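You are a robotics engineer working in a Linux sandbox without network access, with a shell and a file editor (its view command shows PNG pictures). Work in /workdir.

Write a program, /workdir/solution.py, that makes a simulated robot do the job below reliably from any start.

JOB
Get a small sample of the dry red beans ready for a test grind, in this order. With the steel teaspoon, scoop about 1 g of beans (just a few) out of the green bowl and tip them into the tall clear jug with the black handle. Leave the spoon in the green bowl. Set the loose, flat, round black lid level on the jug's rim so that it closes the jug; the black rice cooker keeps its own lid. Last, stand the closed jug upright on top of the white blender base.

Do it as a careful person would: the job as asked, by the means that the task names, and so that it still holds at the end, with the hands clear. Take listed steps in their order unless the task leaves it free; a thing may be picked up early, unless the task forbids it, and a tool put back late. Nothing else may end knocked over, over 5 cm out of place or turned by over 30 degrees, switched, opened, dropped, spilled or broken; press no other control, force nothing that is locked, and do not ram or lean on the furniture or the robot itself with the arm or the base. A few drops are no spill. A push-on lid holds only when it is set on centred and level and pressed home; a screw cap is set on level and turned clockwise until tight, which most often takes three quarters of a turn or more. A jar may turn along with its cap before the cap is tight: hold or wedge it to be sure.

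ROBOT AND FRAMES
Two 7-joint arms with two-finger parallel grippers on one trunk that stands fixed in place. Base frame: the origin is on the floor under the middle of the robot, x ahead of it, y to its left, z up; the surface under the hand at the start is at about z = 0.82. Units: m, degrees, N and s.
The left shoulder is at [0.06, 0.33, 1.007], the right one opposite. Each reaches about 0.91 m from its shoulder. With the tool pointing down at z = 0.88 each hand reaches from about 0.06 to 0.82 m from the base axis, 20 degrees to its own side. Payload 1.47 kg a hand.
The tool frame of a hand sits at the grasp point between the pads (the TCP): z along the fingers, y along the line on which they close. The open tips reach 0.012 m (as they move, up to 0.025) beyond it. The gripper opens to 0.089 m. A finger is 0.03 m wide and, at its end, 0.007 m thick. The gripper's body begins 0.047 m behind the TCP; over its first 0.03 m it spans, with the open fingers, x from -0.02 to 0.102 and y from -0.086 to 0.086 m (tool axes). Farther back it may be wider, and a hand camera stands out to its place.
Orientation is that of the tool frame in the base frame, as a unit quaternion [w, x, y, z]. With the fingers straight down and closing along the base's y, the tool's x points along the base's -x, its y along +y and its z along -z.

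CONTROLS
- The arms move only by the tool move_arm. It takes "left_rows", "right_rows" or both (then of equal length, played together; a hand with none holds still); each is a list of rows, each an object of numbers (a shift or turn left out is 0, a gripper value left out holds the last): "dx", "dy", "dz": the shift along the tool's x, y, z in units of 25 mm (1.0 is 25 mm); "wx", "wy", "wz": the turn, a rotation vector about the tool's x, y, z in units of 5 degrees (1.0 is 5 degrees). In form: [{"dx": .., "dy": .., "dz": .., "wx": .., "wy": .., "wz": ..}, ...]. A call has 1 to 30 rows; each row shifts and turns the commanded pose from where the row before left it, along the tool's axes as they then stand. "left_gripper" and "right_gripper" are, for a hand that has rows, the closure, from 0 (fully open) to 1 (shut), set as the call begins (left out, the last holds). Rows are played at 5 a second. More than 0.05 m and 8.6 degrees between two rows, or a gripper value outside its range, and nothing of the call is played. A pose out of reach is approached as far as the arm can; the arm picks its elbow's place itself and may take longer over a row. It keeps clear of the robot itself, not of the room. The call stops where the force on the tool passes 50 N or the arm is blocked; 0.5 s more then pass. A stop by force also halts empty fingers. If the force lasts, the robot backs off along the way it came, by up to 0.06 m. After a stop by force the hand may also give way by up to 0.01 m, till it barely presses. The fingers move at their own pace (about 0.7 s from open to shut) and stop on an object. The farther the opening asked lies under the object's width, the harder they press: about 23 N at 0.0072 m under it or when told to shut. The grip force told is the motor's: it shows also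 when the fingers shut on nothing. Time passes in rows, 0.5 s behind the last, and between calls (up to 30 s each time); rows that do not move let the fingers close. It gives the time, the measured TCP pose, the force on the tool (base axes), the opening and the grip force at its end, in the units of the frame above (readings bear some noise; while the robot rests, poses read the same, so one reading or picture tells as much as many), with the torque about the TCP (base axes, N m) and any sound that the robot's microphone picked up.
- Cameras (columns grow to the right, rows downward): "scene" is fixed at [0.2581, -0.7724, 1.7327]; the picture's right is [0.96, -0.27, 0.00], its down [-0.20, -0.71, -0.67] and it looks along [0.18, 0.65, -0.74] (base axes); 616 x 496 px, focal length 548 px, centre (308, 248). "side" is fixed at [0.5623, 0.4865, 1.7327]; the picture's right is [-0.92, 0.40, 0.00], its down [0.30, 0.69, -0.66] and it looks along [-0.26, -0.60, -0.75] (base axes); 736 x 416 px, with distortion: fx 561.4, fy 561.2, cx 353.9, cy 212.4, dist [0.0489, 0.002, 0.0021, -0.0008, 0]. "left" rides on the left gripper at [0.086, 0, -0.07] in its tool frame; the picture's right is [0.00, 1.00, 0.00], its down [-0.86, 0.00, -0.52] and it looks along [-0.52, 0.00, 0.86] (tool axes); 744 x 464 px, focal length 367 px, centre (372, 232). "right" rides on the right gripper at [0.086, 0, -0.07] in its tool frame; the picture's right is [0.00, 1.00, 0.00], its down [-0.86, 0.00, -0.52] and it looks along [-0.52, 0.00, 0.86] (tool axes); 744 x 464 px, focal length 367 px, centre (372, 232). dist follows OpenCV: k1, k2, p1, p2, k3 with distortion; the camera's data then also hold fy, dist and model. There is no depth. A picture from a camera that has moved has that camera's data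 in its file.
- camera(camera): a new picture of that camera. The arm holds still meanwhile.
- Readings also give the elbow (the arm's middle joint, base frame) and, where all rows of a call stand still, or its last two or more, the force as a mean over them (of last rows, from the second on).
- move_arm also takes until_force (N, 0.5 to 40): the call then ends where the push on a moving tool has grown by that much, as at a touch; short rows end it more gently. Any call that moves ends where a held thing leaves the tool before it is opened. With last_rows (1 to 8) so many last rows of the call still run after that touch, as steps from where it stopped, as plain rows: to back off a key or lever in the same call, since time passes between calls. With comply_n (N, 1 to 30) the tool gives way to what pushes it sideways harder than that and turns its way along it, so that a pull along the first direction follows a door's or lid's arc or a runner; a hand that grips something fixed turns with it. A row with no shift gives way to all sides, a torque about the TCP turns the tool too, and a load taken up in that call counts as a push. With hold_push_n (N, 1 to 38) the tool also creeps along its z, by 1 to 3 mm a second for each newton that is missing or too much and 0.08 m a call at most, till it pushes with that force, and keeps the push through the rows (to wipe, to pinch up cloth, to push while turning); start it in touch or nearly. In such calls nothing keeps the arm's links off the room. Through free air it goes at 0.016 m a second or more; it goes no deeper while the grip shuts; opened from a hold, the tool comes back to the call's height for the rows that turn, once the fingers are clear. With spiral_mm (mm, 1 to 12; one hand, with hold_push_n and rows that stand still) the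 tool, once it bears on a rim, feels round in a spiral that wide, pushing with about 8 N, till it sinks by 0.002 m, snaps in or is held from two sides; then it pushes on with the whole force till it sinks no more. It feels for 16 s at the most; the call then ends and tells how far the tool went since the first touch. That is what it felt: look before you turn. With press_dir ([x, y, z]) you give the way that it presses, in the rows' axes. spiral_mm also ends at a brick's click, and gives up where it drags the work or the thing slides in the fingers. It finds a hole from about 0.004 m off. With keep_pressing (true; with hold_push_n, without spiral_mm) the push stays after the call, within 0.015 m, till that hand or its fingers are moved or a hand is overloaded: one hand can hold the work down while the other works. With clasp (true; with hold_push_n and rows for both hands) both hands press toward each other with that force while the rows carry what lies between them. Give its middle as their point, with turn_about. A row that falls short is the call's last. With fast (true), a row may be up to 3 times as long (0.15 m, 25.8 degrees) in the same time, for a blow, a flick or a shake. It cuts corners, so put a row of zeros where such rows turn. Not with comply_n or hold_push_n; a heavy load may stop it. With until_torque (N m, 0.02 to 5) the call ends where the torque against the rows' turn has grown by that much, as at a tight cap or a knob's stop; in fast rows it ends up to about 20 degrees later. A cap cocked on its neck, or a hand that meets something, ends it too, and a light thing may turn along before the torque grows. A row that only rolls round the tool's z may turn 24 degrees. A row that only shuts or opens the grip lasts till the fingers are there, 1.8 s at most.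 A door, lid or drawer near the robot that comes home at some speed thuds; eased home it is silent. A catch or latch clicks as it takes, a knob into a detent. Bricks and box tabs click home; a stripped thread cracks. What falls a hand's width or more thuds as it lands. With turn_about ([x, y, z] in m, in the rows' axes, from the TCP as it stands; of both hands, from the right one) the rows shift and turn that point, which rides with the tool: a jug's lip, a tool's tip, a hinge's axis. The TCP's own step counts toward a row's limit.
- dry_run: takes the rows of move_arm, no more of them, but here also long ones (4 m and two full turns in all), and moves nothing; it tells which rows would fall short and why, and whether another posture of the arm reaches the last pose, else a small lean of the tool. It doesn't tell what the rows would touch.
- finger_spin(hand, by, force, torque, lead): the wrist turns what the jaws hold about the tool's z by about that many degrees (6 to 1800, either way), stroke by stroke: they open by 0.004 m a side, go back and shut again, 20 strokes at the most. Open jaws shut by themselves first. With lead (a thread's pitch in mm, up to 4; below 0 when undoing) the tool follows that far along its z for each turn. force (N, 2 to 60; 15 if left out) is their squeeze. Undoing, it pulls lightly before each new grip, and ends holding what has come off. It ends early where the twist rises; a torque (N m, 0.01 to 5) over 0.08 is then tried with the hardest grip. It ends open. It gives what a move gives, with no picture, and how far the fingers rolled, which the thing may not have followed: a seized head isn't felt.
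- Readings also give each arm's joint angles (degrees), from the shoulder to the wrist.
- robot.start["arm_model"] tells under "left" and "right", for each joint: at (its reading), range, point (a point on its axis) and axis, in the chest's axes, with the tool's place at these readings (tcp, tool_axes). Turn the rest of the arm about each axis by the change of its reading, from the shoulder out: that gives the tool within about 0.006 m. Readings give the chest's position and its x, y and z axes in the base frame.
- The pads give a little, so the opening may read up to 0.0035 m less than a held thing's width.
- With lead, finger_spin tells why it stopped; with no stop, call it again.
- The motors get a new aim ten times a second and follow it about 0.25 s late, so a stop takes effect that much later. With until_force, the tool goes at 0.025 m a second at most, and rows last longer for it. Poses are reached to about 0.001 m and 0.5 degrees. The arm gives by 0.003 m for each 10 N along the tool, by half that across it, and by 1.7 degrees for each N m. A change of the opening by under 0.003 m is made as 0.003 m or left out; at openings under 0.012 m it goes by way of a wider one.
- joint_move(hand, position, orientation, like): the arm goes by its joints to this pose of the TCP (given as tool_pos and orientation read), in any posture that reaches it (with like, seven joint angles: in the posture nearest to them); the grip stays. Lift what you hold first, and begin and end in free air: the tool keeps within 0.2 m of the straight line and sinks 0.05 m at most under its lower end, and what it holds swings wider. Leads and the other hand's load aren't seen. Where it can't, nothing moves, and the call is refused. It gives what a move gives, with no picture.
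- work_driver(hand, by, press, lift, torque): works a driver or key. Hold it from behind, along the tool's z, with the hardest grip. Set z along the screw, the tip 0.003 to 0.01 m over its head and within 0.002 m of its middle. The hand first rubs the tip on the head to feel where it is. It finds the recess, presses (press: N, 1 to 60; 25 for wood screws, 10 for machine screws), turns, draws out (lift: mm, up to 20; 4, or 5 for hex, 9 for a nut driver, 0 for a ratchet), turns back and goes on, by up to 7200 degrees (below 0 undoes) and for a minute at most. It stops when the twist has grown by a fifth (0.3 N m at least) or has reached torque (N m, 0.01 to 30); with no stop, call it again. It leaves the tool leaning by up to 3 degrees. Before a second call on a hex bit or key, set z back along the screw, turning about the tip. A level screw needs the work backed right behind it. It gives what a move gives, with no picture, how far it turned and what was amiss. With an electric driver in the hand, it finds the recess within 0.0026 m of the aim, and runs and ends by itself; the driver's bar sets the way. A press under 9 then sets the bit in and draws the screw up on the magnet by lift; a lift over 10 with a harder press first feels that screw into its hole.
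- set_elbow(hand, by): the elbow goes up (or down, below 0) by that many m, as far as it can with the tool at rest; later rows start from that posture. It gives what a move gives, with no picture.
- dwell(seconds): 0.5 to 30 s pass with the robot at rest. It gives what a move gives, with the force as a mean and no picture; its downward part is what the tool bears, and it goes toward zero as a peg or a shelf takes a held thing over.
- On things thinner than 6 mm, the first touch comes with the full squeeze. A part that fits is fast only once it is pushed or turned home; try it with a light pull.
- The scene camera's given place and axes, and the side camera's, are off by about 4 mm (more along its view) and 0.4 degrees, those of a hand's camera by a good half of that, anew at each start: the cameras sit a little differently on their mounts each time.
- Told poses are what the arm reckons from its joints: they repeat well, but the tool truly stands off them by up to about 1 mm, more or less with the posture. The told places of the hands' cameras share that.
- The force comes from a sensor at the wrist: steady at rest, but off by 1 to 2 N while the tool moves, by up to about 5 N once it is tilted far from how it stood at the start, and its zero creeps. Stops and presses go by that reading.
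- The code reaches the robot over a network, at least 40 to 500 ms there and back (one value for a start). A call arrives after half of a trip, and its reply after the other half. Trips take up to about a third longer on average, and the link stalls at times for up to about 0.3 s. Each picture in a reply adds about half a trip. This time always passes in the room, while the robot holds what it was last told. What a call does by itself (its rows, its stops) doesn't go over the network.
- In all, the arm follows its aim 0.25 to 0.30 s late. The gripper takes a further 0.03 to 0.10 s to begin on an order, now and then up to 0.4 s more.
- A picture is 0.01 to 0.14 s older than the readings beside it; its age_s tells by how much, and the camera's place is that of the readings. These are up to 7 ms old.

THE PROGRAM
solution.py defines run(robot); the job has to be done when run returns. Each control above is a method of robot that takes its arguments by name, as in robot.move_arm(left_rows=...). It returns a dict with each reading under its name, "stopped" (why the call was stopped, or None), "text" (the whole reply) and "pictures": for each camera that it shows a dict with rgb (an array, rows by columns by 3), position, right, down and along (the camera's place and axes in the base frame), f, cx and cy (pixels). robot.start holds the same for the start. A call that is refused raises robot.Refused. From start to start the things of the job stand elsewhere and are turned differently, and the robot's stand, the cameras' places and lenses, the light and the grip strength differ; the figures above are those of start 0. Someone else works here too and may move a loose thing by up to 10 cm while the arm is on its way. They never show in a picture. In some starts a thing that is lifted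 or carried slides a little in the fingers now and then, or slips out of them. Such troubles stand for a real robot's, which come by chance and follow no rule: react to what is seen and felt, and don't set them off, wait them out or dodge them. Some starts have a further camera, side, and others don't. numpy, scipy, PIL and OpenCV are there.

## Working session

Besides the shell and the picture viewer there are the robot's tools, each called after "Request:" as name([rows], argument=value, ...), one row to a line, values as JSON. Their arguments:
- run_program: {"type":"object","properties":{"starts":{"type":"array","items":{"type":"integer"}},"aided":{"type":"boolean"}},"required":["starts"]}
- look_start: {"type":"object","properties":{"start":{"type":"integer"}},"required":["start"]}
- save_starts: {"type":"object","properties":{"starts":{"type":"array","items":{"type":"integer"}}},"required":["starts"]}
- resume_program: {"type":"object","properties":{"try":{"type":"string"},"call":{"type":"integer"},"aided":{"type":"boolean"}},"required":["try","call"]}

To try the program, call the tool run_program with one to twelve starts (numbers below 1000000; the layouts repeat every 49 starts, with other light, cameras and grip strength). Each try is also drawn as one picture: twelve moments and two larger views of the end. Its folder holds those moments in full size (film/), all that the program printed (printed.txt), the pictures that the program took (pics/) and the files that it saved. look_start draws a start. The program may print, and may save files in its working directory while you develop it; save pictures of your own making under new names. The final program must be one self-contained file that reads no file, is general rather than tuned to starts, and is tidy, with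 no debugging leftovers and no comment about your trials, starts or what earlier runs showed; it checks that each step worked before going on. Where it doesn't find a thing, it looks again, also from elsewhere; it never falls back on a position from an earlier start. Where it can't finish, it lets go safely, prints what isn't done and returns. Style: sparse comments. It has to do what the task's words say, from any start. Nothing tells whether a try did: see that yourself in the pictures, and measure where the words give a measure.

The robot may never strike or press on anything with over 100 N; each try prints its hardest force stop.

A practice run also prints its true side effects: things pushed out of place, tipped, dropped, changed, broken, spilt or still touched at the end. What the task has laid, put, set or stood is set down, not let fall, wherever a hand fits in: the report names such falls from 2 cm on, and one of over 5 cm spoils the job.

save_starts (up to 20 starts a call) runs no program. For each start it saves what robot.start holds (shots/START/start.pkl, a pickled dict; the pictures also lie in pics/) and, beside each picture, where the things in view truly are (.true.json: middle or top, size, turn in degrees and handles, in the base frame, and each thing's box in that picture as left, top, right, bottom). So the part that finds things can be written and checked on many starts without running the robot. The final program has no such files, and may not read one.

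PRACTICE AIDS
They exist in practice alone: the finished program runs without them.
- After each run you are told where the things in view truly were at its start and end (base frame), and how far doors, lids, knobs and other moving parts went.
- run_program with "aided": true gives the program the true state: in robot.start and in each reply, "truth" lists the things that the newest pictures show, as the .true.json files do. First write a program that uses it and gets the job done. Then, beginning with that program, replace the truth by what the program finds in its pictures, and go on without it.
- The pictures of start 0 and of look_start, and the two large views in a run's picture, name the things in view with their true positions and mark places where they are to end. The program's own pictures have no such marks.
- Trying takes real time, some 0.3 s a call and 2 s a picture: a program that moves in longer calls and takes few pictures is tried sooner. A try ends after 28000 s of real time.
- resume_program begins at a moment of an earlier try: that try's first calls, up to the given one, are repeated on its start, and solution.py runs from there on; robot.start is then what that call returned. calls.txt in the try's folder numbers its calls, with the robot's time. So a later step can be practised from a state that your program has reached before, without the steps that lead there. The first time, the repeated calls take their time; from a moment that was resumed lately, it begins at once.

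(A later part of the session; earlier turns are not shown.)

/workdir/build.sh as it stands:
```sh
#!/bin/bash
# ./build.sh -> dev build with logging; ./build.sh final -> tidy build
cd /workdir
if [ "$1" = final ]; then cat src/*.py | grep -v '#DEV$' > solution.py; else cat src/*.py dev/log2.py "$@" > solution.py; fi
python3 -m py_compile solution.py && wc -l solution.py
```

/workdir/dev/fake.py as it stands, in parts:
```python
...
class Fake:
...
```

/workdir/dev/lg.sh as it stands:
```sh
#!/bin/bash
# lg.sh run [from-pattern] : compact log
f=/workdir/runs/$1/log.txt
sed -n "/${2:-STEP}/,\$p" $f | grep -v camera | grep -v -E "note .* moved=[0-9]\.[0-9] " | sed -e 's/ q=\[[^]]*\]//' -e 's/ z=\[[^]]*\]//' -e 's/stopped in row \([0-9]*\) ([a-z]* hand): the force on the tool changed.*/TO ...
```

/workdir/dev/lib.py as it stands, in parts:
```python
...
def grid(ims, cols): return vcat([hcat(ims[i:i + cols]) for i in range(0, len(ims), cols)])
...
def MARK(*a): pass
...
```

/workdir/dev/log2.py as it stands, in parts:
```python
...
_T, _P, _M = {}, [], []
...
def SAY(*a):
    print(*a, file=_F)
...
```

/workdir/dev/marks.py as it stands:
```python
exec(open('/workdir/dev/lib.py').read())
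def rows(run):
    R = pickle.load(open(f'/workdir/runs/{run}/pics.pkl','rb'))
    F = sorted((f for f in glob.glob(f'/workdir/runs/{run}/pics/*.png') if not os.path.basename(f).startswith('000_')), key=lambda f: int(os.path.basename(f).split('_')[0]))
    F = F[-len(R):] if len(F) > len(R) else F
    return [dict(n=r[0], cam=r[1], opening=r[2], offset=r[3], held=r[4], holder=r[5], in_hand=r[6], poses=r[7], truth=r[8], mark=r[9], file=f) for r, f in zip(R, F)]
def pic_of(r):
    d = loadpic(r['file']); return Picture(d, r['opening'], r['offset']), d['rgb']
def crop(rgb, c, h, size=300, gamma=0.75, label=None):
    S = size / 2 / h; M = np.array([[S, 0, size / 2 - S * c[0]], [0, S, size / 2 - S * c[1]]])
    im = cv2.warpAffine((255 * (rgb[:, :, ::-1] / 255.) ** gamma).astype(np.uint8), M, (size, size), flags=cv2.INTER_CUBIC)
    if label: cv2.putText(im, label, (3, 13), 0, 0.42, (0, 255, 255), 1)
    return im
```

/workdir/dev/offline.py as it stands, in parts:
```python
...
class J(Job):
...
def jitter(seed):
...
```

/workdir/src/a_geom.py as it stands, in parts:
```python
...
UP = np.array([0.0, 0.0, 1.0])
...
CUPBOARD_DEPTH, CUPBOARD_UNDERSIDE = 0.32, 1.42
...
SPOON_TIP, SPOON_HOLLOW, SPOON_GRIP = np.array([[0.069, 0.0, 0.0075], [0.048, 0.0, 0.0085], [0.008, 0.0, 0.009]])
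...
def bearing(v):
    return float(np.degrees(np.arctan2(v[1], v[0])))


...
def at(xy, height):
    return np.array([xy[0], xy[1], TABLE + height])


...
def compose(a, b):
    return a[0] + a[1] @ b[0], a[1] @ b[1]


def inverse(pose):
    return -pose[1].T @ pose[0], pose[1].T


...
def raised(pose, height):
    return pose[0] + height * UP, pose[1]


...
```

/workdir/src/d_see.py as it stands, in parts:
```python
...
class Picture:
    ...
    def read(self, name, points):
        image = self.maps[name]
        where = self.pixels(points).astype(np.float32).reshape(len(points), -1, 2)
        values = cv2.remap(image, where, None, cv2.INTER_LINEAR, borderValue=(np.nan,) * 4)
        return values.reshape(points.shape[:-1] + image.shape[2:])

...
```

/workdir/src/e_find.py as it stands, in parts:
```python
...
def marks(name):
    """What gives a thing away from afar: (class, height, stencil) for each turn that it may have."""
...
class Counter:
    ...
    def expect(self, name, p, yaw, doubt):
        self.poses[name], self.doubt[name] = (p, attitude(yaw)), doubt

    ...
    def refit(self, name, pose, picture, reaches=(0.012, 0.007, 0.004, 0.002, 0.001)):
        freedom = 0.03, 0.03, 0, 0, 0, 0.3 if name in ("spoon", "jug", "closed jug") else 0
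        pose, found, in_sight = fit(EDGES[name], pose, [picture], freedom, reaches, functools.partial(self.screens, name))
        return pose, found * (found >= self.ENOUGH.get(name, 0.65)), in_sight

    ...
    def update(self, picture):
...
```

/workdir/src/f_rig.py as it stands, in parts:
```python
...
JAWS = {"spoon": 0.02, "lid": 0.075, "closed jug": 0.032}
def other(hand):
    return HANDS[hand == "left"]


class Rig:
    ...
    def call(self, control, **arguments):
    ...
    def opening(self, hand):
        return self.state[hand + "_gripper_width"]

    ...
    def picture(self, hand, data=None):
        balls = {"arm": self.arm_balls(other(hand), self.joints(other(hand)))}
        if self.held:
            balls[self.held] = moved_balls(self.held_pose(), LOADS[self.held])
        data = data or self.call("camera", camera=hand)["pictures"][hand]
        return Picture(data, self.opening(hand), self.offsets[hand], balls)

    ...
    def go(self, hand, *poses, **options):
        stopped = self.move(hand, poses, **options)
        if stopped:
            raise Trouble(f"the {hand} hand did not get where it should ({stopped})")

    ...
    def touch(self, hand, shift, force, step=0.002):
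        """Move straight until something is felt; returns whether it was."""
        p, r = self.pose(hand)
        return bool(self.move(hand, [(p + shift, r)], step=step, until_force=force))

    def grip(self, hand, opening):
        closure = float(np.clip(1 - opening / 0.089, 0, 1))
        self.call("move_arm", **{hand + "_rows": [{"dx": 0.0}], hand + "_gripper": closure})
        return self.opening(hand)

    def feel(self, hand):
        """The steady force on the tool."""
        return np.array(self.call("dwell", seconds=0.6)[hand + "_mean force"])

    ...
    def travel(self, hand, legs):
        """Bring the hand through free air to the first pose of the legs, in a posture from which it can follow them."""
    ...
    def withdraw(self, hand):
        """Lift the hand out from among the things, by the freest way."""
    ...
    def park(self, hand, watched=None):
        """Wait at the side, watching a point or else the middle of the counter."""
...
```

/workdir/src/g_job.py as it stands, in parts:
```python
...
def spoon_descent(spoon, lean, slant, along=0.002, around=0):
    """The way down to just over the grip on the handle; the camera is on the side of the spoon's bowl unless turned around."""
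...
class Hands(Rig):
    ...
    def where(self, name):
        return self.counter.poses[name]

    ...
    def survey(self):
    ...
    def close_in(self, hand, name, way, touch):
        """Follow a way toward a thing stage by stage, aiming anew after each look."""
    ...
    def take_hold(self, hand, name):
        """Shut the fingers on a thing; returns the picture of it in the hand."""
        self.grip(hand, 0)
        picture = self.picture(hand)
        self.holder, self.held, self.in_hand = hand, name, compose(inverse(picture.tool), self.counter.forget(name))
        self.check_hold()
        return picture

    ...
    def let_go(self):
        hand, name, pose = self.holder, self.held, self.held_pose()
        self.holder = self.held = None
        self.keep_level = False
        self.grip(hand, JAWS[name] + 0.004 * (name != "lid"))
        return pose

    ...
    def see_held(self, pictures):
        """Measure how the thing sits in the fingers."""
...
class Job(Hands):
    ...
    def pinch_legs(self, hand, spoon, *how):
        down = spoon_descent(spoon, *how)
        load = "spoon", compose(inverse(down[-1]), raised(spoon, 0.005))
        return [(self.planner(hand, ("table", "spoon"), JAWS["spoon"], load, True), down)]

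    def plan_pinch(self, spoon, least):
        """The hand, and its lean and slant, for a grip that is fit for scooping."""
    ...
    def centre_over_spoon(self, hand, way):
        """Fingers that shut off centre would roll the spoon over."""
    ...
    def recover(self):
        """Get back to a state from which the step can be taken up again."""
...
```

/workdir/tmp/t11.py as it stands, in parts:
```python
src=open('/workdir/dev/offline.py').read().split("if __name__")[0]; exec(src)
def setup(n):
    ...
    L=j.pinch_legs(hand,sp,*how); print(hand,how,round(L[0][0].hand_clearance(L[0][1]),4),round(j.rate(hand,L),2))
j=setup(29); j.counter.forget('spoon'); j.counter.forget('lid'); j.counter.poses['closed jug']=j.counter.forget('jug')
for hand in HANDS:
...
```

```bash
cd /workdir && cat > tmp/t12.py <<'E'
exec(open('/workdir/dev/marks.py').read())
ims=[]
for run,ns in (('017_start4',(113,122,162,173,195,287,340)),('017_start3',(84,92)),('017_start6',(36,45)),('017_start7',(24,176)),('017_start0',(37,46))):
    R={r['n']:r for r in rows(run)}
    for n in ns:
        p,rgb=pic_of(R[n]); ims.append(crop(rgb,(372,215),140,300,0.75,f'{run[4:]} {n} w={R[n]["opening"]}'))
cv2.imwrite('tmp/m.png',grid(ims,5))
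E
python3 tmp/t12.py
```

```text
(no output)
```

View /workdir/tmp/m.png

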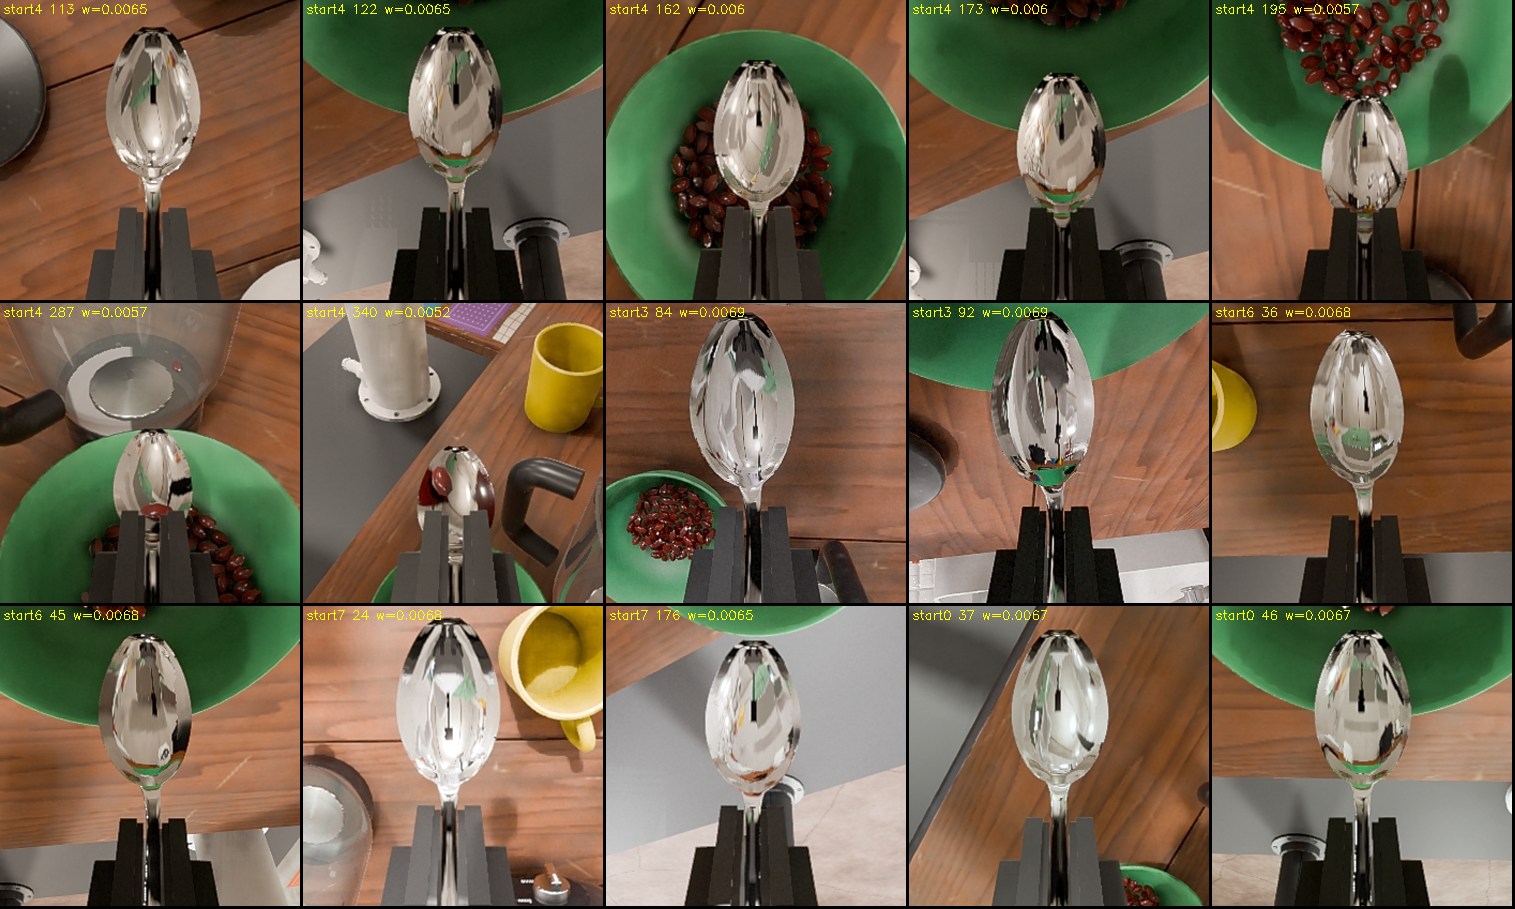

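```bash
cd /workdir && cat > dev/e9.py <<'E'

def run(robot):
    job = Job(robot); job.survey()
    for attempt in range(4):
        try:
            if attempt: job.recover()
            hand, *how = job.plan_pinch(job.where('spoon'), 0.0)
            way = lambda: spoon_descent(job.where("spoon"), *how)
            job.park(other(hand)); job.withdraw(hand); job.grip(hand, JAWS["spoon"])
            job.travel(hand, job.pinch_legs(hand, job.where("spoon"), *how))
            job.close_in(hand, "spoon", way, ("table", "spoon"))
            job.centre_over_spoon(hand, way)
            break
        except Trouble as t: SAY('TROUBLE', t)
    out = []
    for dy, along, lift in [(0, .002, 0), (0, .002, 0), (.6, .002, 0), (-.6, .002, 0), (1.2, .002, 0), (-1.2, .002, 0), (0, -.006, 0), (.8, -.006, 0), (-.8, -.006, 0), (0, .002, .0015), (.8, .002, .0015), (-.8, .002, .0015)]:
        way = lambda: spoon_descent(job.where("spoon"), *how, along)
        job.go(hand, way()[-1])
        job.centre_over_spoon(hand, way)
        p, r = job.pose(hand)
        job.go(hand, (p + 0.001 * dy * r[:, 1], r))
        job.touch(hand, -0.012 * UP, 3)
        if lift: job.go(hand, raised(job.pose(hand), lift))
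        F = job.feel(hand)
        pic = job.picture(hand)
        pre = compose(inverse(pic.tool), job.counter.refit("spoon", job.where("spoon"), pic, (0.003, 0.001, 0.0005))[0])
        y = lambda ih, x: 1000 * (ih[0] + ih[1] @ x)[1]
        MARK(job, 'pinch')
        job.see_held([job.take_hold(hand, 'spoon')])
        t1 = _T['teaspoon']['tilt']; y1 = y(job.in_hand, SPOON_HOLLOW)
        job.go(hand, raised(job.pose(hand), 0.006), step=0.004)
        job.call('dwell', seconds=4)
        MARK(job, 'pinch2')
        job.see_held([job.picture(hand)])
        out.append(f"dy={dy} al={along} l={lift} Fz={F[2]:.0f} pre={y(pre, np.array([-0.013,0,0.007])):.1f},{y(pre, SPOON_HOLLOW):.1f} tilt={t1:.0f},{_T['teaspoon']['tilt']:.0f} y={y1:.1f},{y(job.in_hand, SPOON_HOLLOW):.1f} w={job.opening(hand)}")
        SAY('PINCH', out[-1])
        job.go(hand, raised(job.pose(hand), -0.005), step=0.004)
        pose = job.let_go()
        job.counter.expect('spoon', at(pose[0], 0), bearing(pose[1][:, 0]), 0.02)
        job.go(hand, raised(job.pose(hand), 0.005))
        job.counter.update(job.picture(hand))
E
./build.sh dev/e9.py
```

```text
1804 solution.py
```

Request:
run_program(starts=[0,5,6,7,9,10], aided=true)

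```text
start 0: the program ran to its end; ended at 270 s after 219 calls; force stops 0; side effects: blender jug tipped; bowl beans was pushed out of place; picture: runs/018_start0/film.png
truly, at the start (base frame, m): teaspoon middle [0.279, 0.057, 0.827], turned 121.0 degrees; plastic bowl middle [0.39, -0.114, 0.85], turned 180.0 degrees; blender jug middle [0.445, 0.026, 0.923], turned 180.0 degrees; blender lid middle [0.416, -0.317, 0.839], turned -121.0 degrees; blender middle [0.685, -0.29, 0.895], turned -23.0 degrees; rice cooker lid middle [0.663, 0.246, 1.035], turned -90.0 degrees; plastic mug middle [0.348, 0.242, 0.868], turned 20.0 degrees; rice cooker heat dial middle [0.533, 0.246, 0.872], turned to 210.0 degrees (shut 210.0, open 0.0)
truly, at the end (base frame, m): teaspoon middle [0.357, 0.064, 0.827], turned 104.0 degrees; plastic bowl middle [0.362, -0.145, 0.864], turned -172.0 degrees; blender jug middle [0.491, -0.019, 0.876], turned 106.0 degrees; blender lid middle [0.416, -0.317, 0.839], turned -121.0 degrees; blender middle [0.685, -0.29, 0.895], turned -23.0 degrees; plastic mug middle [0.348, 0.242, 0.868], turned 20.0 degrees; rice cooker heat dial middle [0.533, 0.246, 0.872], turned to 210.0 degrees (shut 210.0, open 0.0); plastic mug middle [0.448, 0.372, 0.868], turned 20.0 degrees; rice cooker middle [0.663, 0.246, 0.915], turned -90.0 degrees; rice cooker lid middle [0.663, 0.246, 1.035], turned -90.0 degrees; plastic mug middle [0.348, 0.502, 0.868], turned 20.0 degrees
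truly, parts that move: rice cooker heat dial turns from 210 (shut) to 0 (open) degrees: 210 at the start, 210 to 210 on the way, 210 at the end

start 5: the program ran to its end; ended at 237 s after 216 calls; force stops 0; side effects: none; picture: runs/018_start5/film.png
truly, at the start (base frame, m): teaspoon middle [0.218, 0.129, 0.827], turned -72.0 degrees; plastic bowl middle [0.39, -0.162, 0.85], turned 180.0 degrees; blender jug middle [0.445, -0.022, 0.923], turned 180.0 degrees; blender lid middle [0.354, -0.358, 0.839], turned -128.0 degrees; blender middle [0.697, -0.096, 0.895], turned 73.0 degrees; plastic mug middle [0.348, 0.194, 0.868], turned 20.0 degrees; rice cooker lid middle [0.663, 0.198, 1.035], turned -90.0 degrees; rice cooker heat dial middle [0.533, 0.198, 0.872], turned to 210.0 degrees (shut 210.0, open 0.0); plastic mug middle [0.448, 0.324, 0.868], turned 20.0 degrees; rice cooker middle [0.663, 0.198, 0.915], turned -90.0 degrees; blender drive middle [0.697, -0.096, 0.966], turned to -0.0 degrees (shut 0.0, open 180.0)
truly, at the end (base frame, m): teaspoon middle [0.218, 0.131, 0.827], turned -71.0 degrees; plastic bowl middle [0.39, -0.162, 0.85], turned 180.0 degrees; blender jug middle [0.445, -0.022, 0.923], turned 180.0 degrees; blender lid middle [0.354, -0.358, 0.839], turned -128.0 degrees; blender middle [0.697, -0.096, 0.895], turned 73.0 degrees; plastic mug middle [0.348, 0.194, 0.868], turned 20.0 degrees; plastic mug middle [0.448, 0.324, 0.868], turned 20.0 degrees; rice cooker heat dial middle [0.533, 0.198, 0.872], turned to 210.0 degrees (shut 210.0, open 0.0); plastic mug middle [0.348, 0.454, 0.868], turned 20.0 degrees
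truly, parts that move: rice cooker heat dial turns from 210 (shut) to 0 (open) degrees: 210 at the start, 210 to 210 on the way, 210 at the end; blender drive turns from 0 (shut) to 180 (open) degrees: -0 at the start, -0 to -0 on the way, -0 at the end

start 6: the program ran to its end; ended at 230 s after 221 calls; force stops 0; side effects: none; picture: runs/018_start6/film.png
truly, at the start (base frame, m): teaspoon middle [0.3, 0.005, 0.827], turned 0.0 degrees; plastic bowl middle [0.474, -0.17, 0.85], turned 74.0 degrees; blender jug middle [0.445, 0.005, 0.923], turned 180.0 degrees; blender lid middle [0.403, -0.386, 0.839], turned 158.0 degrees; blender middle [0.728, -0.039, 0.895], turned -83.0 degrees; rice cooker lid middle [0.663, 0.225, 1.035], turned -90.0 degrees; plastic mug middle [0.348, 0.221, 0.868], turned 20.0 degrees; rice cooker heat dial middle [0.533, 0.225, 0.872], turned to 210.0 degrees (shut 210.0, open 0.0); blender speed dial middle [0.636, -0.051, 0.905], turned to 0.0 degrees (shut 0.0, open 120.0); plastic mug middle [0.448, 0.351, 0.868], turned 20.0 degrees; blender drive middle [0.728, -0.039, 0.966], turned to -0.0 degrees (shut 0.0, open 180.0); rice cooker middle [0.663, 0.225, 0.915], turned -90.0 degrees
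truly, at the end (base frame, m): teaspoon middle [0.298, 0.007, 0.827], turned -1.0 degrees; plastic bowl middle [0.474, -0.17, 0.85], turned 74.0 degrees; blender jug middle [0.445, 0.005, 0.923], turned 180.0 degrees; blender lid middle [0.403, -0.386, 0.839], turned 158.0 degrees; blender middle [0.728, -0.039, 0.895], turned -83.0 degrees; plastic mug middle [0.348, 0.221, 0.868], turned 20.0 degrees; rice cooker heat dial middle [0.533, 0.225, 0.872], turned to 210.0 degrees (shut 210.0, open 0.0); blender speed dial middle [0.636, -0.051, 0.905], turned to 0.0 degrees (shut 0.0, open 120.0); plastic mug middle [0.348, 0.481, 0.868], turned 20.0 degrees; plastic mug middle [0.448, 0.351, 0.868], turned 20.0 degrees; rice cooker middle [0.663, 0.225, 0.915], turned -90.0 degrees
truly, parts that move: rice cooker heat dial turns from 210 (shut) to 0 (open) degrees: 210 at the start, 210 to 210 on the way, 210 at the end; blender speed dial turns from 0 (shut) to 120 (open) degrees: 0 at the start, 0 to 0 on the way, 0 at the end; blender drive turns from 0 (shut) to 180 (open) degrees: -0 at the start, -0 to -0 on the way, -0 at the end

start 7: the program crashed; ended at 47 s after 19 calls; force stops 1, the hardest at 54 N; side effects: none; picture: runs/018_start7/film.png
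truly, at the start (base frame, m): teaspoon middle [0.381, 0.25, 0.827], turned 179.0 degrees; plastic bowl middle [0.272, -0.188, 0.85], turned -126.0 degrees; blender jug middle [0.445, 0.12, 0.923], turned 180.0 degrees; blender lid middle [0.506, -0.221, 0.839], turned 39.0 degrees; blender middle [0.684, 0.038, 0.895], turned -132.0 degrees; rice cooker lid middle [0.663, 0.34, 1.035], turned -90.0 degrees; plastic mug middle [0.348, 0.336, 0.868], turned 20.0 degrees; blender speed dial middle [0.615, 0.099, 0.905], turned to 0.0 degrees (shut 0.0, open 120.0); blender drive middle [0.684, 0.038, 0.966], turned to -0.0 degrees (shut 0.0, open 180.0)
truly, at the end (base frame, m): teaspoon middle [0.315, 0.242, 0.827], turned 179.0 degrees; plastic bowl middle [0.272, -0.188, 0.85], turned -126.0 degrees; blender jug middle [0.445, 0.12, 0.923], turned 180.0 degrees; blender lid middle [0.506, -0.221, 0.839], turned 39.0 degrees; blender middle [0.684, 0.038, 0.895], turned -132.0 degrees; plastic mug middle [0.347, 0.339, 0.868], turned 20.0 degrees; rice cooker heat dial middle [0.533, 0.34, 0.872], turned to 210.0 degrees (shut 210.0, open 0.0); plastic mug middle [0.448, 0.466, 0.868], turned 20.0 degrees; blender speed dial middle [0.615, 0.099, 0.905], turned to 0.0 degrees (shut 0.0, open 120.0); rice cooker middle [0.663, 0.34, 0.915], turned -90.0 degrees; plastic mug middle [0.348, 0.596, 0.868], turned 20.0 degrees; rice cooker lid middle [0.663, 0.34, 1.035], turned -90.0 degrees; blender drive middle [0.684, 0.038, 0.966], turned to -0.0 degrees (shut 0.0, open 180.0); duster middle [0.55, -0.701, 1.459], its own corners [[0.534, -0.578, 1.355], [0.533, -0.812, 1.371], [0.571, -0.815, 1.355], [0.569, -0.583, 1.372]], 13% lying open
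truly, parts that move: blender speed dial turns from 0 (shut) to 120 (open) degrees: 0 at the start, 0 to 0 on the way, 0 at the end; blender drive turns from 0 (shut) to 180 (open) degrees: -0 at the start, -0 to -0 on the way, -0 at the end; rice cooker heat dial turns from 210 (shut) to 0 (open) degrees: 210 at the start, 210 to 210 on the way, 210 at the end
Traceback (most recent call last):
  File "solution.py", line 1781, in run
    job.go(hand, way()[-1])
    ~~~~~~^^^^^^^^^^^^^^^^^
  File "solution.py", line 910, in go
    raise Trouble(f"the {hand} hand did not get where it should ({stopped})")
<run_path>.Trouble: the left hand did not get where it should (stopped in row 7 (left hand): the force on the tool passed its limit at 54 N (the readings are from after the stop); the commanded pose is now the measured one)

start 9: the program ran to its end; ended at 265 s after 229 calls; force stops 0; side effects: none; picture: runs/018_start9/film.png
truly, at the start (base frame, m): teaspoon middle [0.238, 0.212, 0.827], turned 72.0 degrees; plastic bowl middle [0.433, -0.06, 0.85], turned 180.0 degrees; blender jug middle [0.488, 0.08, 0.923], turned 180.0 degrees; blender lid middle [0.447, -0.262, 0.839], turned -132.0 degrees; blender middle [0.736, -0.135, 0.895], turned 62.0 degrees; plastic mug middle [0.391, 0.296, 0.868], turned 20.0 degrees; rice cooker lid middle [0.706, 0.3, 1.035], turned -90.0 degrees; rice cooker heat dial middle [0.576, 0.3, 0.872], turned to 210.0 degrees (shut 210.0, open 0.0)
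truly, at the end (base frame, m): teaspoon middle [0.304, 0.156, 0.827], turned 66.0 degrees; plastic bowl middle [0.433, -0.06, 0.85], turned 180.0 degrees; blender jug middle [0.488, 0.08, 0.923], turned 180.0 degrees; blender lid middle [0.447, -0.262, 0.839], turned -132.0 degrees; blender middle [0.736, -0.135, 0.895], turned 62.0 degrees; plastic mug middle [0.391, 0.296, 0.868], turned 20.0 degrees; rice cooker heat dial middle [0.576, 0.3, 0.872], turned to 210.0 degrees (shut 210.0, open 0.0); plastic mug middle [0.491, 0.426, 0.868], turned 20.0 degrees; plastic mug middle [0.391, 0.556, 0.868], turned 20.0 degrees; rice cooker middle [0.706, 0.3, 0.915], turned -90.0 degrees
truly, parts that move: rice cooker heat dial turns from 210 (shut) to 0 (open) degrees: 210 at the start, 210 to 210 on the way, 210 at the end

start 10: the program ran to its end; ended at 250 s after 217 calls; force stops 0; side effects: none; picture: runs/018_start10/film.png
truly, at the start (base frame, m): teaspoon middle [0.31, 0.12, 0.827], turned 160.0 degrees; plastic bowl middle [0.308, -0.013, 0.85], turned -180.0 degrees; blender jug middle [0.508, 0.056, 0.923], turned -86.0 degrees; blender lid middle [0.459, -0.221, 0.839], turned 74.0 degrees; blender middle [0.789, -0.039, 0.895], turned 173.0 degrees; plastic mug middle [0.398, 0.308, 0.868], turned 20.0 degrees
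truly, at the end (base frame, m): teaspoon middle [0.311, 0.121, 0.827], turned 161.0 degrees; plastic bowl middle [0.308, -0.013, 0.85], turned -180.0 degrees; blender jug middle [0.508, 0.056, 0.923], turned -86.0 degrees; blender lid middle [0.459, -0.221, 0.839], turned 74.0 degrees; blender middle [0.789, -0.039, 0.895], turned 173.0 degrees; plastic mug middle [0.398, 0.308, 0.868], turned 20.0 degrees; rice cooker heat dial middle [0.583, 0.312, 0.872], turned to 210.0 degrees (shut 210.0, open 0.0); plastic mug middle [0.498, 0.438, 0.868], turned 20.0 degrees; rice cooker middle [0.713, 0.312, 0.915], turned -90.0 degrees
truly, parts that move: rice cooker heat dial turns from 210 (shut) to 0 (open) degrees: 210 at the start, 210 to 210 on the way, 210 at the end
```

```bash
cd /workdir && for s in 0 5 6 9 10; do echo == $s; grep -E "PINCH|TROUBLE" runs/018_start$s/log.txt | sed 's/PINCH //'; done; dev/lg.sh 018_start7 best 170 | head -30; dev/lg.sh 018_start0 best 170 | head -30
```

```text
== 0
TROUBLE the spoon is not between the fingers
TROUBLE no clear way to take the spoon for scooping
TROUBLE no clear way to take the spoon for scooping
TROUBLE no clear way to take the spoon for scooping
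dy=0 al=0.002 l=0 Fz=0 pre=-0.2,-0.5 tilt=2,1 y=-0.1,-0.4 w=0.0067
dy=0 al=0.002 l=0 Fz=0 pre=0.2,0.2 tilt=1,1 y=0.6,0.7 w=0.0067
dy=0.6 al=0.002 l=0 Fz=-0 pre=-0.3,-0.4 tilt=0,0 y=-0.2,-0.4 w=0.0067
dy=-0.6 al=0.002 l=0 Fz=0 pre=0.6,0.9 tilt=5,4 y=0.6,0.7 w=0.0067
dy=1.2 al=0.002 l=0 Fz=1 pre=-1.2,-1.3 tilt=1,2 y=-0.8,-0.6 w=0.0067
dy=-1.2 al=0.002 l=0 Fz=1 pre=1.1,1.5 tilt=0,0 y=0.9,0.9 w=0.0067
dy=0 al=-0.006 l=0 Fz=0 pre=-0.1,0.2 tilt=1,1 y=0.4,0.3 w=0.0072
dy=0.8 al=-0.006 l=0 Fz=-0 pre=-0.4,-0.7 tilt=8,9 y=1.2,1.4 w=0.0072
dy=-0.8 al=-0.006 l=0 Fz=0 pre=1.6,1.6 tilt=12,13 y=1.6,1.7 w=0.0072
dy=0 al=0.002 l=0.0015 Fz=-0 pre=-0.2,0.1 tilt=13,13 y=1.7,1.9 w=0.0067
dy=0.8 al=0.002 l=0.0015 Fz=-0 pre=-0.7,-0.7 tilt=8,8 y=0.7,1.0 w=0.0067
dy=-0.8 al=0.002 l=0.0015 Fz=0 pre=1.1,1.1 tilt=13,14 y=2.0,2.2 w=0.0067
== 5
dy=0 al=0.002 l=0 Fz=0 pre=0.4,0.5 tilt=0,3 y=0.4,0.1 w=0.0069
dy=0 al=0.002 l=0 Fz=0 pre=-0.2,-0.4 tilt=0,0 y=-0.1,-0.1 w=0.0069
dy=0.6 al=0.002 l=0 Fz=0 pre=-1.0,-0.6 tilt=1,2 y=-0.0,-0.1 w=0.0069
dy=-0.6 al=0.002 l=0 Fz=0 pre=0.8,0.5 tilt=1,1 y=0.2,0.1 w=0.0069
dy=1.2 al=0.002 l=0 Fz=0 pre=-0.7,-0.8 tilt=3,2 y=-0.3,-0.2 w=0.0069
dy=-1.2 al=0.002 l=0 Fz=0 pre=1.1,0.9 tilt=1,1 y=0.5,0.6 w=0.0069
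dy=0 al=-0.006 l=0 Fz=-0 pre=-0.2,0.2 tilt=0,0 y=0.2,0.2 w=0.0073
dy=0.8 al=-0.006 l=0 Fz=0 pre=-1.1,-1.0 tilt=1,1 y=-0.4,0.0 w=0.0073
dy=-0.8 al=-0.006 l=0 Fz=0 pre=0.8,0.7 tilt=1,1 y=0.2,0.1 w=0.0073
dy=0 al=0.002 l=0.0015 Fz=-0 pre=-0.3,-0.1 tilt=0,0 y=0.2,0.1 w=0.0069
dy=0.8 al=0.002 l=0.0015 Fz=-0 pre=-1.6,-1.3 tilt=2,2 y=-0.3,-0.2 w=0.0069
dy=-0.8 al=0.002 l=0.0015 Fz=-0 pre=0.9,1.1 tilt=1,1 y=0.3,0.2 w=0.0069
== 6
dy=0 al=0.002 l=0 Fz=1 pre=0.7,0.7 tilt=0,0 y=0.4,0.3 w=0.0068
dy=0 al=0.002 l=0 Fz=1 pre=0.6,0.7 tilt=0,0 y=-0.0,0.1 w=0.0068
dy=0.6 al=0.002 l=0 Fz=1 pre=0.1,-0.0 tilt=0,0 y=0.4,0.3 w=0.0068
dy=-0.6 al=0.002 l=0 Fz=1 pre=1.3,1.4 tilt=0,0 y=0.5,0.2 w=0.0068
dy=1.2 al=0.002 l=0 Fz=1 pre=-0.7,-1.0 tilt=1,1 y=-0.2,0.1 w=0.0068
dy=-1.2 al=0.002 l=0 Fz=1 pre=2.0,2.0 tilt=1,1 y=0.8,0.5 w=0.0068
dy=0 al=-0.006 l=0 Fz=1 pre=0.2,0.1 tilt=0,0 y=0.3,0.2 w=0.0073
dy=0.8 al=-0.006 l=0 Fz=1 pre=-0.4,-0.4 tilt=0,0 y=-0.2,-0.0 w=0.0073
dy=-0.8 al=-0.006 l=0 Fz=1 pre=0.9,0.6 tilt=1,1 y=0.1,0.0 w=0.0073
dy=0 al=0.002 l=0.0015 Fz=1 pre=0.1,-0.0 tilt=0,0 y=0.2,0.2 w=0.0068
dy=0.8 al=0.002 l=0.0015 Fz=1 pre=-1.0,-0.9 tilt=1,1 y=-0.3,-0.2 w=0.0068
dy=-0.8 al=0.002 l=0.0015 Fz=1 pre=1.0,0.6 tilt=0,0 y=0.4,0.2 w=0.0068
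== 9
TROUBLE the spoon is not between the fingers
dy=0 al=0.002 l=0 Fz=0 pre=-0.5,-0.5 tilt=9,9 y=1.2,1.3 w=0.0067
dy=0 al=0.002 l=0 Fz=0 pre=-0.4,0.1 tilt=12,12 y=1.8,2.0 w=0.0067
dy=0.6 al=0.002 l=0 Fz=0 pre=-0.5,-0.8 tilt=9,9 y=1.2,1.4 w=0.0067
dy=-0.6 al=0.002 l=0 Fz=1 pre=0.9,1.3 tilt=12,12 y=2.0,2.1 w=0.0067
dy=1.2 al=0.002 l=0 Fz=0 pre=-2.1,-2.0 tilt=3,2 y=0.2,0.5 w=0.0067
dy=-1.2 al=0.002 l=0 Fz=0 pre=0.8,0.6 tilt=4,4 y=-0.1,-0.4 w=0.0067
dy=0 al=-0.006 l=0 Fz=0 pre=-1.0,-1.3 tilt=5,5 y=-0.3,-0.5 w=0.0072
dy=0.8 al=-0.006 l=0 Fz=0 pre=-1.1,-0.8 tilt=4,4 y=-0.6,-0.5 w=0.0072
dy=-0.8 al=-0.006 l=0 Fz=0 pre=0.5,0.3 tilt=3,3 y=0.1,-0.3 w=0.0072
dy=0 al=0.002 l=0.0015 Fz=0 pre=0.9,0.9 tilt=3,3 y=0.0,-0.2 w=0.0067
dy=0.8 al=0.002 l=0.0015 Fz=-0 pre=-0.7,-0.5 tilt=5,5 y=-0.7,-0.6 w=0.0067
dy=-0.8 al=0.002 l=0.0015 Fz=0 pre=-0.3,-0.1 tilt=4,4 y=-0.3,-0.4 w=0.0067
== 10
dy=0 al=0.002 l=0 Fz=0 pre=-0.2,-0.2 tilt=0,0 y=-0.2,-0.5 w=0.0068
dy=0 al=0.002 l=0 Fz=0 pre=-0.1,-0.4 tilt=0,0 y=-0.4,-0.6 w=0.0068
dy=0.6 al=0.002 l=0 Fz=0 pre=-1.0,-1.3 tilt=1,1 y=-0.7,-0.6 w=0.0068
dy=-0.6 al=0.002 l=0 Fz=0 pre=-0.3,-0.3 tilt=0,0 y=-0.3,-0.5 w=0.0068
dy=1.2 al=0.002 l=0 Fz=1 pre=-1.3,-0.9 tilt=1,2 y=-0.6,-0.7 w=0.0068
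dy=-1.2 al=0.002 l=0 Fz=1 pre=0.9,0.9 tilt=1,1 y=0.1,0.0 w=0.0068
dy=0 al=-0.006 l=0 Fz=0 pre=-0.0,0.4 tilt=0,0 y=0.5,0.6 w=0.0072
dy=0.8 al=-0.006 l=0 Fz=0 pre=-1.1,-1.2 tilt=0,1 y=-0.8,-0.7 w=0.0072
dy=-0.8 al=-0.006 l=0 Fz=0 pre=0.4,-0.0 tilt=1,1 y=-0.2,-0.6 w=0.0072
dy=0 al=0.002 l=0.0015 Fz=-0 pre=-0.2,-0.6 tilt=0,0 y=-0.4,-0.5 w=0.0068
dy=0.8 al=0.002 l=0.0015 Fz=0 pre=-0.6,-0.8 tilt=1,1 y=-0.4,-0.6 w=0.0068
dy=-0.8 al=0.002 l=0.0015 Fz=-0 pre=0.6,0.3 tilt=1,1 y=0.0,-0.1 w=0.0068
best scoop and tip the beans (-30,(-30,35,85)) 0.65
best take the spoon for scooping ('left',12,0) 0.43
[5] 18.0 l n=1 {'left_gripper': 0.7752808988764045} p=[0.2706,0.4802,1.2194] w=0.0198/0.1 F=[0.58,-0.58,0.85] T=[0.1,0.09,0.0]  
[6] 20.3 l n=8  p=[0.3855,0.2512,1.0893] w=0.0198/0.0 F=[0.1,0.3,0.1] T=[-0.05,0.0,0.01]  
[9] 25.3 l n=10 {uf: 4} p=[0.3847,0.2519,0.9974] w=0.0198/0.1 F=[0.0,0.2,0.2] T=[-0.04,-0.02,0.0]  
[12] 29.8 l n=8 {uf: 4} p=[0.3852,0.2512,0.9169] w=0.0198/0.0 F=[0.0,0.3,0.3] T=[-0.06,-0.01,0.02]  
[15] 33.7 l n=7 {uf: 4} p=[0.3841,0.2502,0.8528] w=0.0198/0.0 F=[-0.1,0.4,0.2] T=[-0.07,-0.01,0.01]  
TROUBLE the spoon is not between the fingers
[17] 44.2 l n=17 {uf: 8} p=[0.3833,0.2509,1.0894] w=0.0198/0.1 F=[-0.3,0.4,-0.2] T=[-0.06,-0.05,0.01]  
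note spoon [0.3157,0.2433] 180 f=0.98 s=1.00 doubt=2.2 moved=66.0 err=[0.7,1.3],0.7
TROUBLE no clear way to take the spoon for scooping
TROUBLE no clear way to take the spoon for scooping
TROUBLE no clear way to take the spoon for scooping
[19] 47.4 l n=7  p=[0.3309,0.2388,0.8746] w=0.0198/0.1 F=[0.0,0.5,-0.8] T=[-0.07,0.0,0.02]  stopped in row 7 (left hand): the force on the tool passed its limit at 54 N (
best scoop and tip the beans (0,(0,35,85)) 0.7
best scoop and tip the beans (0,(0,35,-85)) 0.7
best take the spoon for scooping ('left',12,0) -0.09
[5] 18.9 l n=1 {'left_gripper': 0.7752808988764045} p=[0.2698,0.4794,1.2198] w=0.0196/0.1 F=[-0.34,0.12,-0.25] T=[-0.03,-0.04,0.01]  
[6] 21.4 joint l n=0  p=[0.2824,0.0538,1.0902] w=0.0196/0.2 F=[0.2,0.0,-0.1] T=[0.01,0.03,0.0] like_err=0  
[9] 26.8 l n=10 {uf: 4} p=[0.2792,0.0556,0.9974] w=0.0196/0.1 F=[0.1,-0.3,0.0] T=[0.05,0.01,0.0]  
[12] 31.6 l n=8 {uf: 4} p=[0.2803,0.0547,0.9179] w=0.0196/0.2 F=[0.3,-0.4,0.0] T=[0.06,0.05,0.0]  
[15] 35.8 l n=7 {uf: 4} p=[0.2796,0.0537,0.853] w=0.0196/0.1 F=[0.3,-0.5,-0.2] T=[0.09,0.04,0.0]  
TROUBLE the spoon is not between the fingers
[17] 46.6 l n=17 {uf: 8} p=[0.28,0.0545,1.0886] w=0.0196/0.2 F=[0.1,-0.3,-0.4] T=[0.06,0.02,-0.01]  
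note spoon [0.3545,0.0647] 111 f=1.00 s=0.95 doubt=2.4 moved=76.6 err=[-0.5,0.7],-0.4
TROUBLE no clear way to take the spoon for scooping
TROUBLE no clear way to take the spoon for scooping
TROUBLE no clear way to take the spoon for scooping
[19] 49.7 l n=7  p=[0.355,0.06,0.8528] w=0.0196/0.2 F=[-0.9,0.0,-0.5] T=[0.02,-0.11,-0.03]  
centring [1.23 1.67 0.84] 0.96
[21] 51.1 l n=1  p=[0.3557,0.0619,0.8525] w=0.0196/0.1 F=[-0.9,-0.3,-0.1] T=[0.05,-0.1,-0.02]  
centring [-0.38  0.29  0.31] 0.95
[23] 52.5 l n=1  p=[0.3564,0.0616,0.8523] w=0.0196/0.0 F=[-2.22,-0.24,0.69] T=[0.01,-0.2,-0.09]  
[24] 53.8 l n=6 {uf: 3} p=[0.3565,0.0607,0.8516] w=0.0196/0.0 F=[-2.0,0.0,1.0] T=[-0.02,-0.25,-0.06]  TOUCH 3
[25] 55.1 dwell l n=0 {'seconds': 0.6} p=[0.3561,0.0618,0.8513] w=0.0196/0.0 F=[-1.24,-0.21,0.37] T=[0.01,-0.14,-0.02]  
[27] 56.6 l n=1 {'left_gripper': 1.0} p=[0.3562,0.0613,0.8513] w=0.0067/22.6 F=[-1.89,-0.06,1.03] T=[-0.01,-0.25,-0.04]  
held spoon f=0.98 s=0.44 shift=[0.2,0.1,0.6] turn=[-1.0,-1.4,0.0] at=[0.3548,0.0648,0.8198] ypr=[111.0,-1.4,-1.0] true=[0.355,0.064,0.827] 111.0 tilt=2
[29] 58.2 l n=2  p=[0.3564,0.0614,0.8578] w=0.0067/22.2 F=[-0.5,-0.2,-0.9] T=[0.05,-0.03,-0.01]  
[30] 63.1 dwell l n=0 {'seconds': 4} p=[0.3562,0.0615,0.8576] w=0.0067/22.5 F=[-0.65,-0.24,-0.68] T=[0.04,-0.07,-0.02]  
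held spoon f=1.00 s=0.43 shift=[-0.6,0.6,0.9] turn=[-0.3,0.0,0.3] at=[0.3546,0.0646,0.8262] ypr=[111.3,-1.6,-1.1] true=[0.355,0.064,0.833] 111.0 tilt=1
PINCH dy=0 al=0.002 l=0 Fz=0 pre=-0.2,-0.5 tilt=2,1 y=-0.1,-0.4 w=0.0067
[32] 64.7 l n=2  p=[0.3562,0.0617,0.8519] w=0.0067/22.8 F=[-1.6,0.5,0.5] T=[-0.08,-0.25,-0.01]  
[33] 65.9 l n=1 {'left_gripper': 0.7303370786516854} p=[0.3563,0.0615,0.8529] w=0.024/0.0 F=[-1.16,0.11,-0.16] T=[0.0,-0.12,-0.01]  
[34] 66.8 l n=1  p=[0.3563,0.0616,0.8568] w=0.024/0.0 F=[-0.6,-0.1,-0.6] T=[0.03,-0.06,0.0]  
```

```bash
cd /workdir && cat > tmp/t13.py <<'E'
exec(open('/workdir/dev/marks.py').read())
for run in sys.argv[1:]:
    print(run, ' '.join(f"{'H' if r['held'] else ''}{r['truth']['teaspoon']['tilt']:.0f}" for r in rows(run) if 'teaspoon' in r['truth']))
print(rows(sys.argv[1])[8]['truth']['teaspoon'])
E
python3 tmp/t13.py 018_start0 018_start9 018_start5; python3 tmp/t13.py 017_start3 017_start6 | cut -c1-300
```

```text
018_start0 0 0 0 0 0 0 0 0 5 5 5 5 5 2 H1 0 0 0 0 1 H1 0 0 0 0 0 H0 0 0 0 5 H4 0 0 0 0 1 H2 0 0 0 0 0 H0 0 0 0 0 1 H1 0 0 0 0 8 H9 13 13 13 12 H13 13 13 13 13 13 H13 13 13 13 8 H8 13 13 13 13 13 H14 13
018_start9 0 0 0 0 0 0 0 0 13 13 13 13 13 13 13 13 13 13 13 13 9 H9 13 13 13 12 H12 13 13 13 9 H9 13 13 13 13 13 12 H12 13 13 13 13 3 H2 5 5 5 4 H4 5 5 5 5 5 H5 5 5 5 5 4 H4 5 5 5 5 3 H3 5 5 5 5 3 H3 5 5 5 5 H5 5 5 5 4 H4 5
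018_start5 0 0 0 0 0 0 0 0 0 0 0 0 H3 0 0 0 0 H0 0 0 0 1 H2 0 0 0 1 H1 0 0 0 0 0 3 H2 0 0 0 0 1 H1 0 0 0 0 0 0 H0 0 0 0 1 H1 0 0 0 1 H1 0 0 0 0 H0 0 0 0 0 0 2 H2 0 0 0 1 H1 0
{'name': 'teaspoon', 'centre': [0.355, 0.064, 0.827], 'size': [0.14, 0.029, 0.014], 'yaw': 111.0, 'tilt': 5, 'foot_top_z': [0.819, 0.835], 'handles': [[0.362, 0.046, 0.827]]}
017_start3 0 0 0 0 0 0 0 0 13 13 13 13 13 13 13 13 13 13 13 13 5 5 5 5 5 5 5 5 5 5 18 18 18 18 18 18 18 18 18 H19 H46 H46 H46 H46 H46 H46 31 31 31 31 31 31 31 31 31 31 31 31 31 31 31 31 31 31 31 31 31 31 31 31 31 31 31 31 31 31 31 31 31 31 31 31 31 31 31 31 31 31 31 31 31 31 31 31 31 31 31 31 31 31 
017_start6 0 0 0 0 0 0 0 0 18 18 18 18 18 18 18 18 18 16 H16 H47 H47 H47 H47 H47 H47 H10 H10 H10 H10 H10 H10 H10 H10 H10 H10 H46 H46 H46 H46 H46 H46 H9 H9 H9 H9 H9 H9 H9 H9 H9 H9 H46 H46 H46 H46 H46 H46 H8 H8 H47 H47 H46 H46 H47 H47 H8 H8 H47 H47 H47 H47 H47 H47 H7 H7 H8 H8 H7 H7 H7 H7 H8 H8 H17 H17
{'name': 'teaspoon', 'centre': [0.253, 0.105, 0.827], 'size': [0.14, 0.029, 0.014], 'yaw': -171.0, 'tilt': 13, 'foot_top_z': [0.817, 0.838], 'handles': [[0.272, 0.108, 0.827]]}
```

```bash
cd /workdir && cat > dev/top.py <<'E'
__name__='x'
exec(open('/workdir/dev/offline.py').read())
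def top(c,label,S=420):
    im=np.full((int(0.95*S),int(1.1*S),3),255,np.uint8); P=lambda x,y:(int((0.55-y)*S),int((1.0-x)*S))
    col={'spoon':(0,0,0),'bowl':(0,160,0),'lid':(90,90,90),'base':(200,150,150),'jug':(255,100,0),'closed jug':(255,0,0),'cooker':(50,50,120)}
    for n,posts in c.posts().items():
        for x,y,r,*_ in posts: cv2.circle(im,P(x,y),int(r*S),col.get(n,(0,180,220)),1,cv2.LINE_AA)
    if 'spoon' in c.poses: p,r=c.poses['spoon']; cv2.circle(im,P(*(p+0.046*r[:,0])[:2]),6,(0,0,255),-1)
    for x in (c.wall,c.wall-CUPBOARD_DEPTH,c.wall-0.65): cv2.line(im,P(x,.55),P(x,-.55),(150,150,150),1)
    for y in (.33,-.33): cv2.circle(im,P(.06,y),int(.065*S),(0,0,0),1)
    cv2.putText(im,label,(3,14),0,0.5,(0,0,0),1); return im
def job_for(a):
    n,_,seed=a.partition(':'); j=J(Fake(int(n))); j.robot.st['stopped']=None; j.n=int(n); j.jitter=jitter(int(seed)) if seed else None; j.survey(); return j
if sys.argv[0].endswith('top.py'):
    cv2.imwrite('tmp/m.png',grid([top(job_for(a).counter,a) for a in sys.argv[1:]],4))
E
OMP_NUM_THREADS=1 python3 dev/top.py 2 18:1 19:1 26:1 20:1 28:1 6:1 29:1 29 8:1 37:1 40:1
```

```text
(no output)
```

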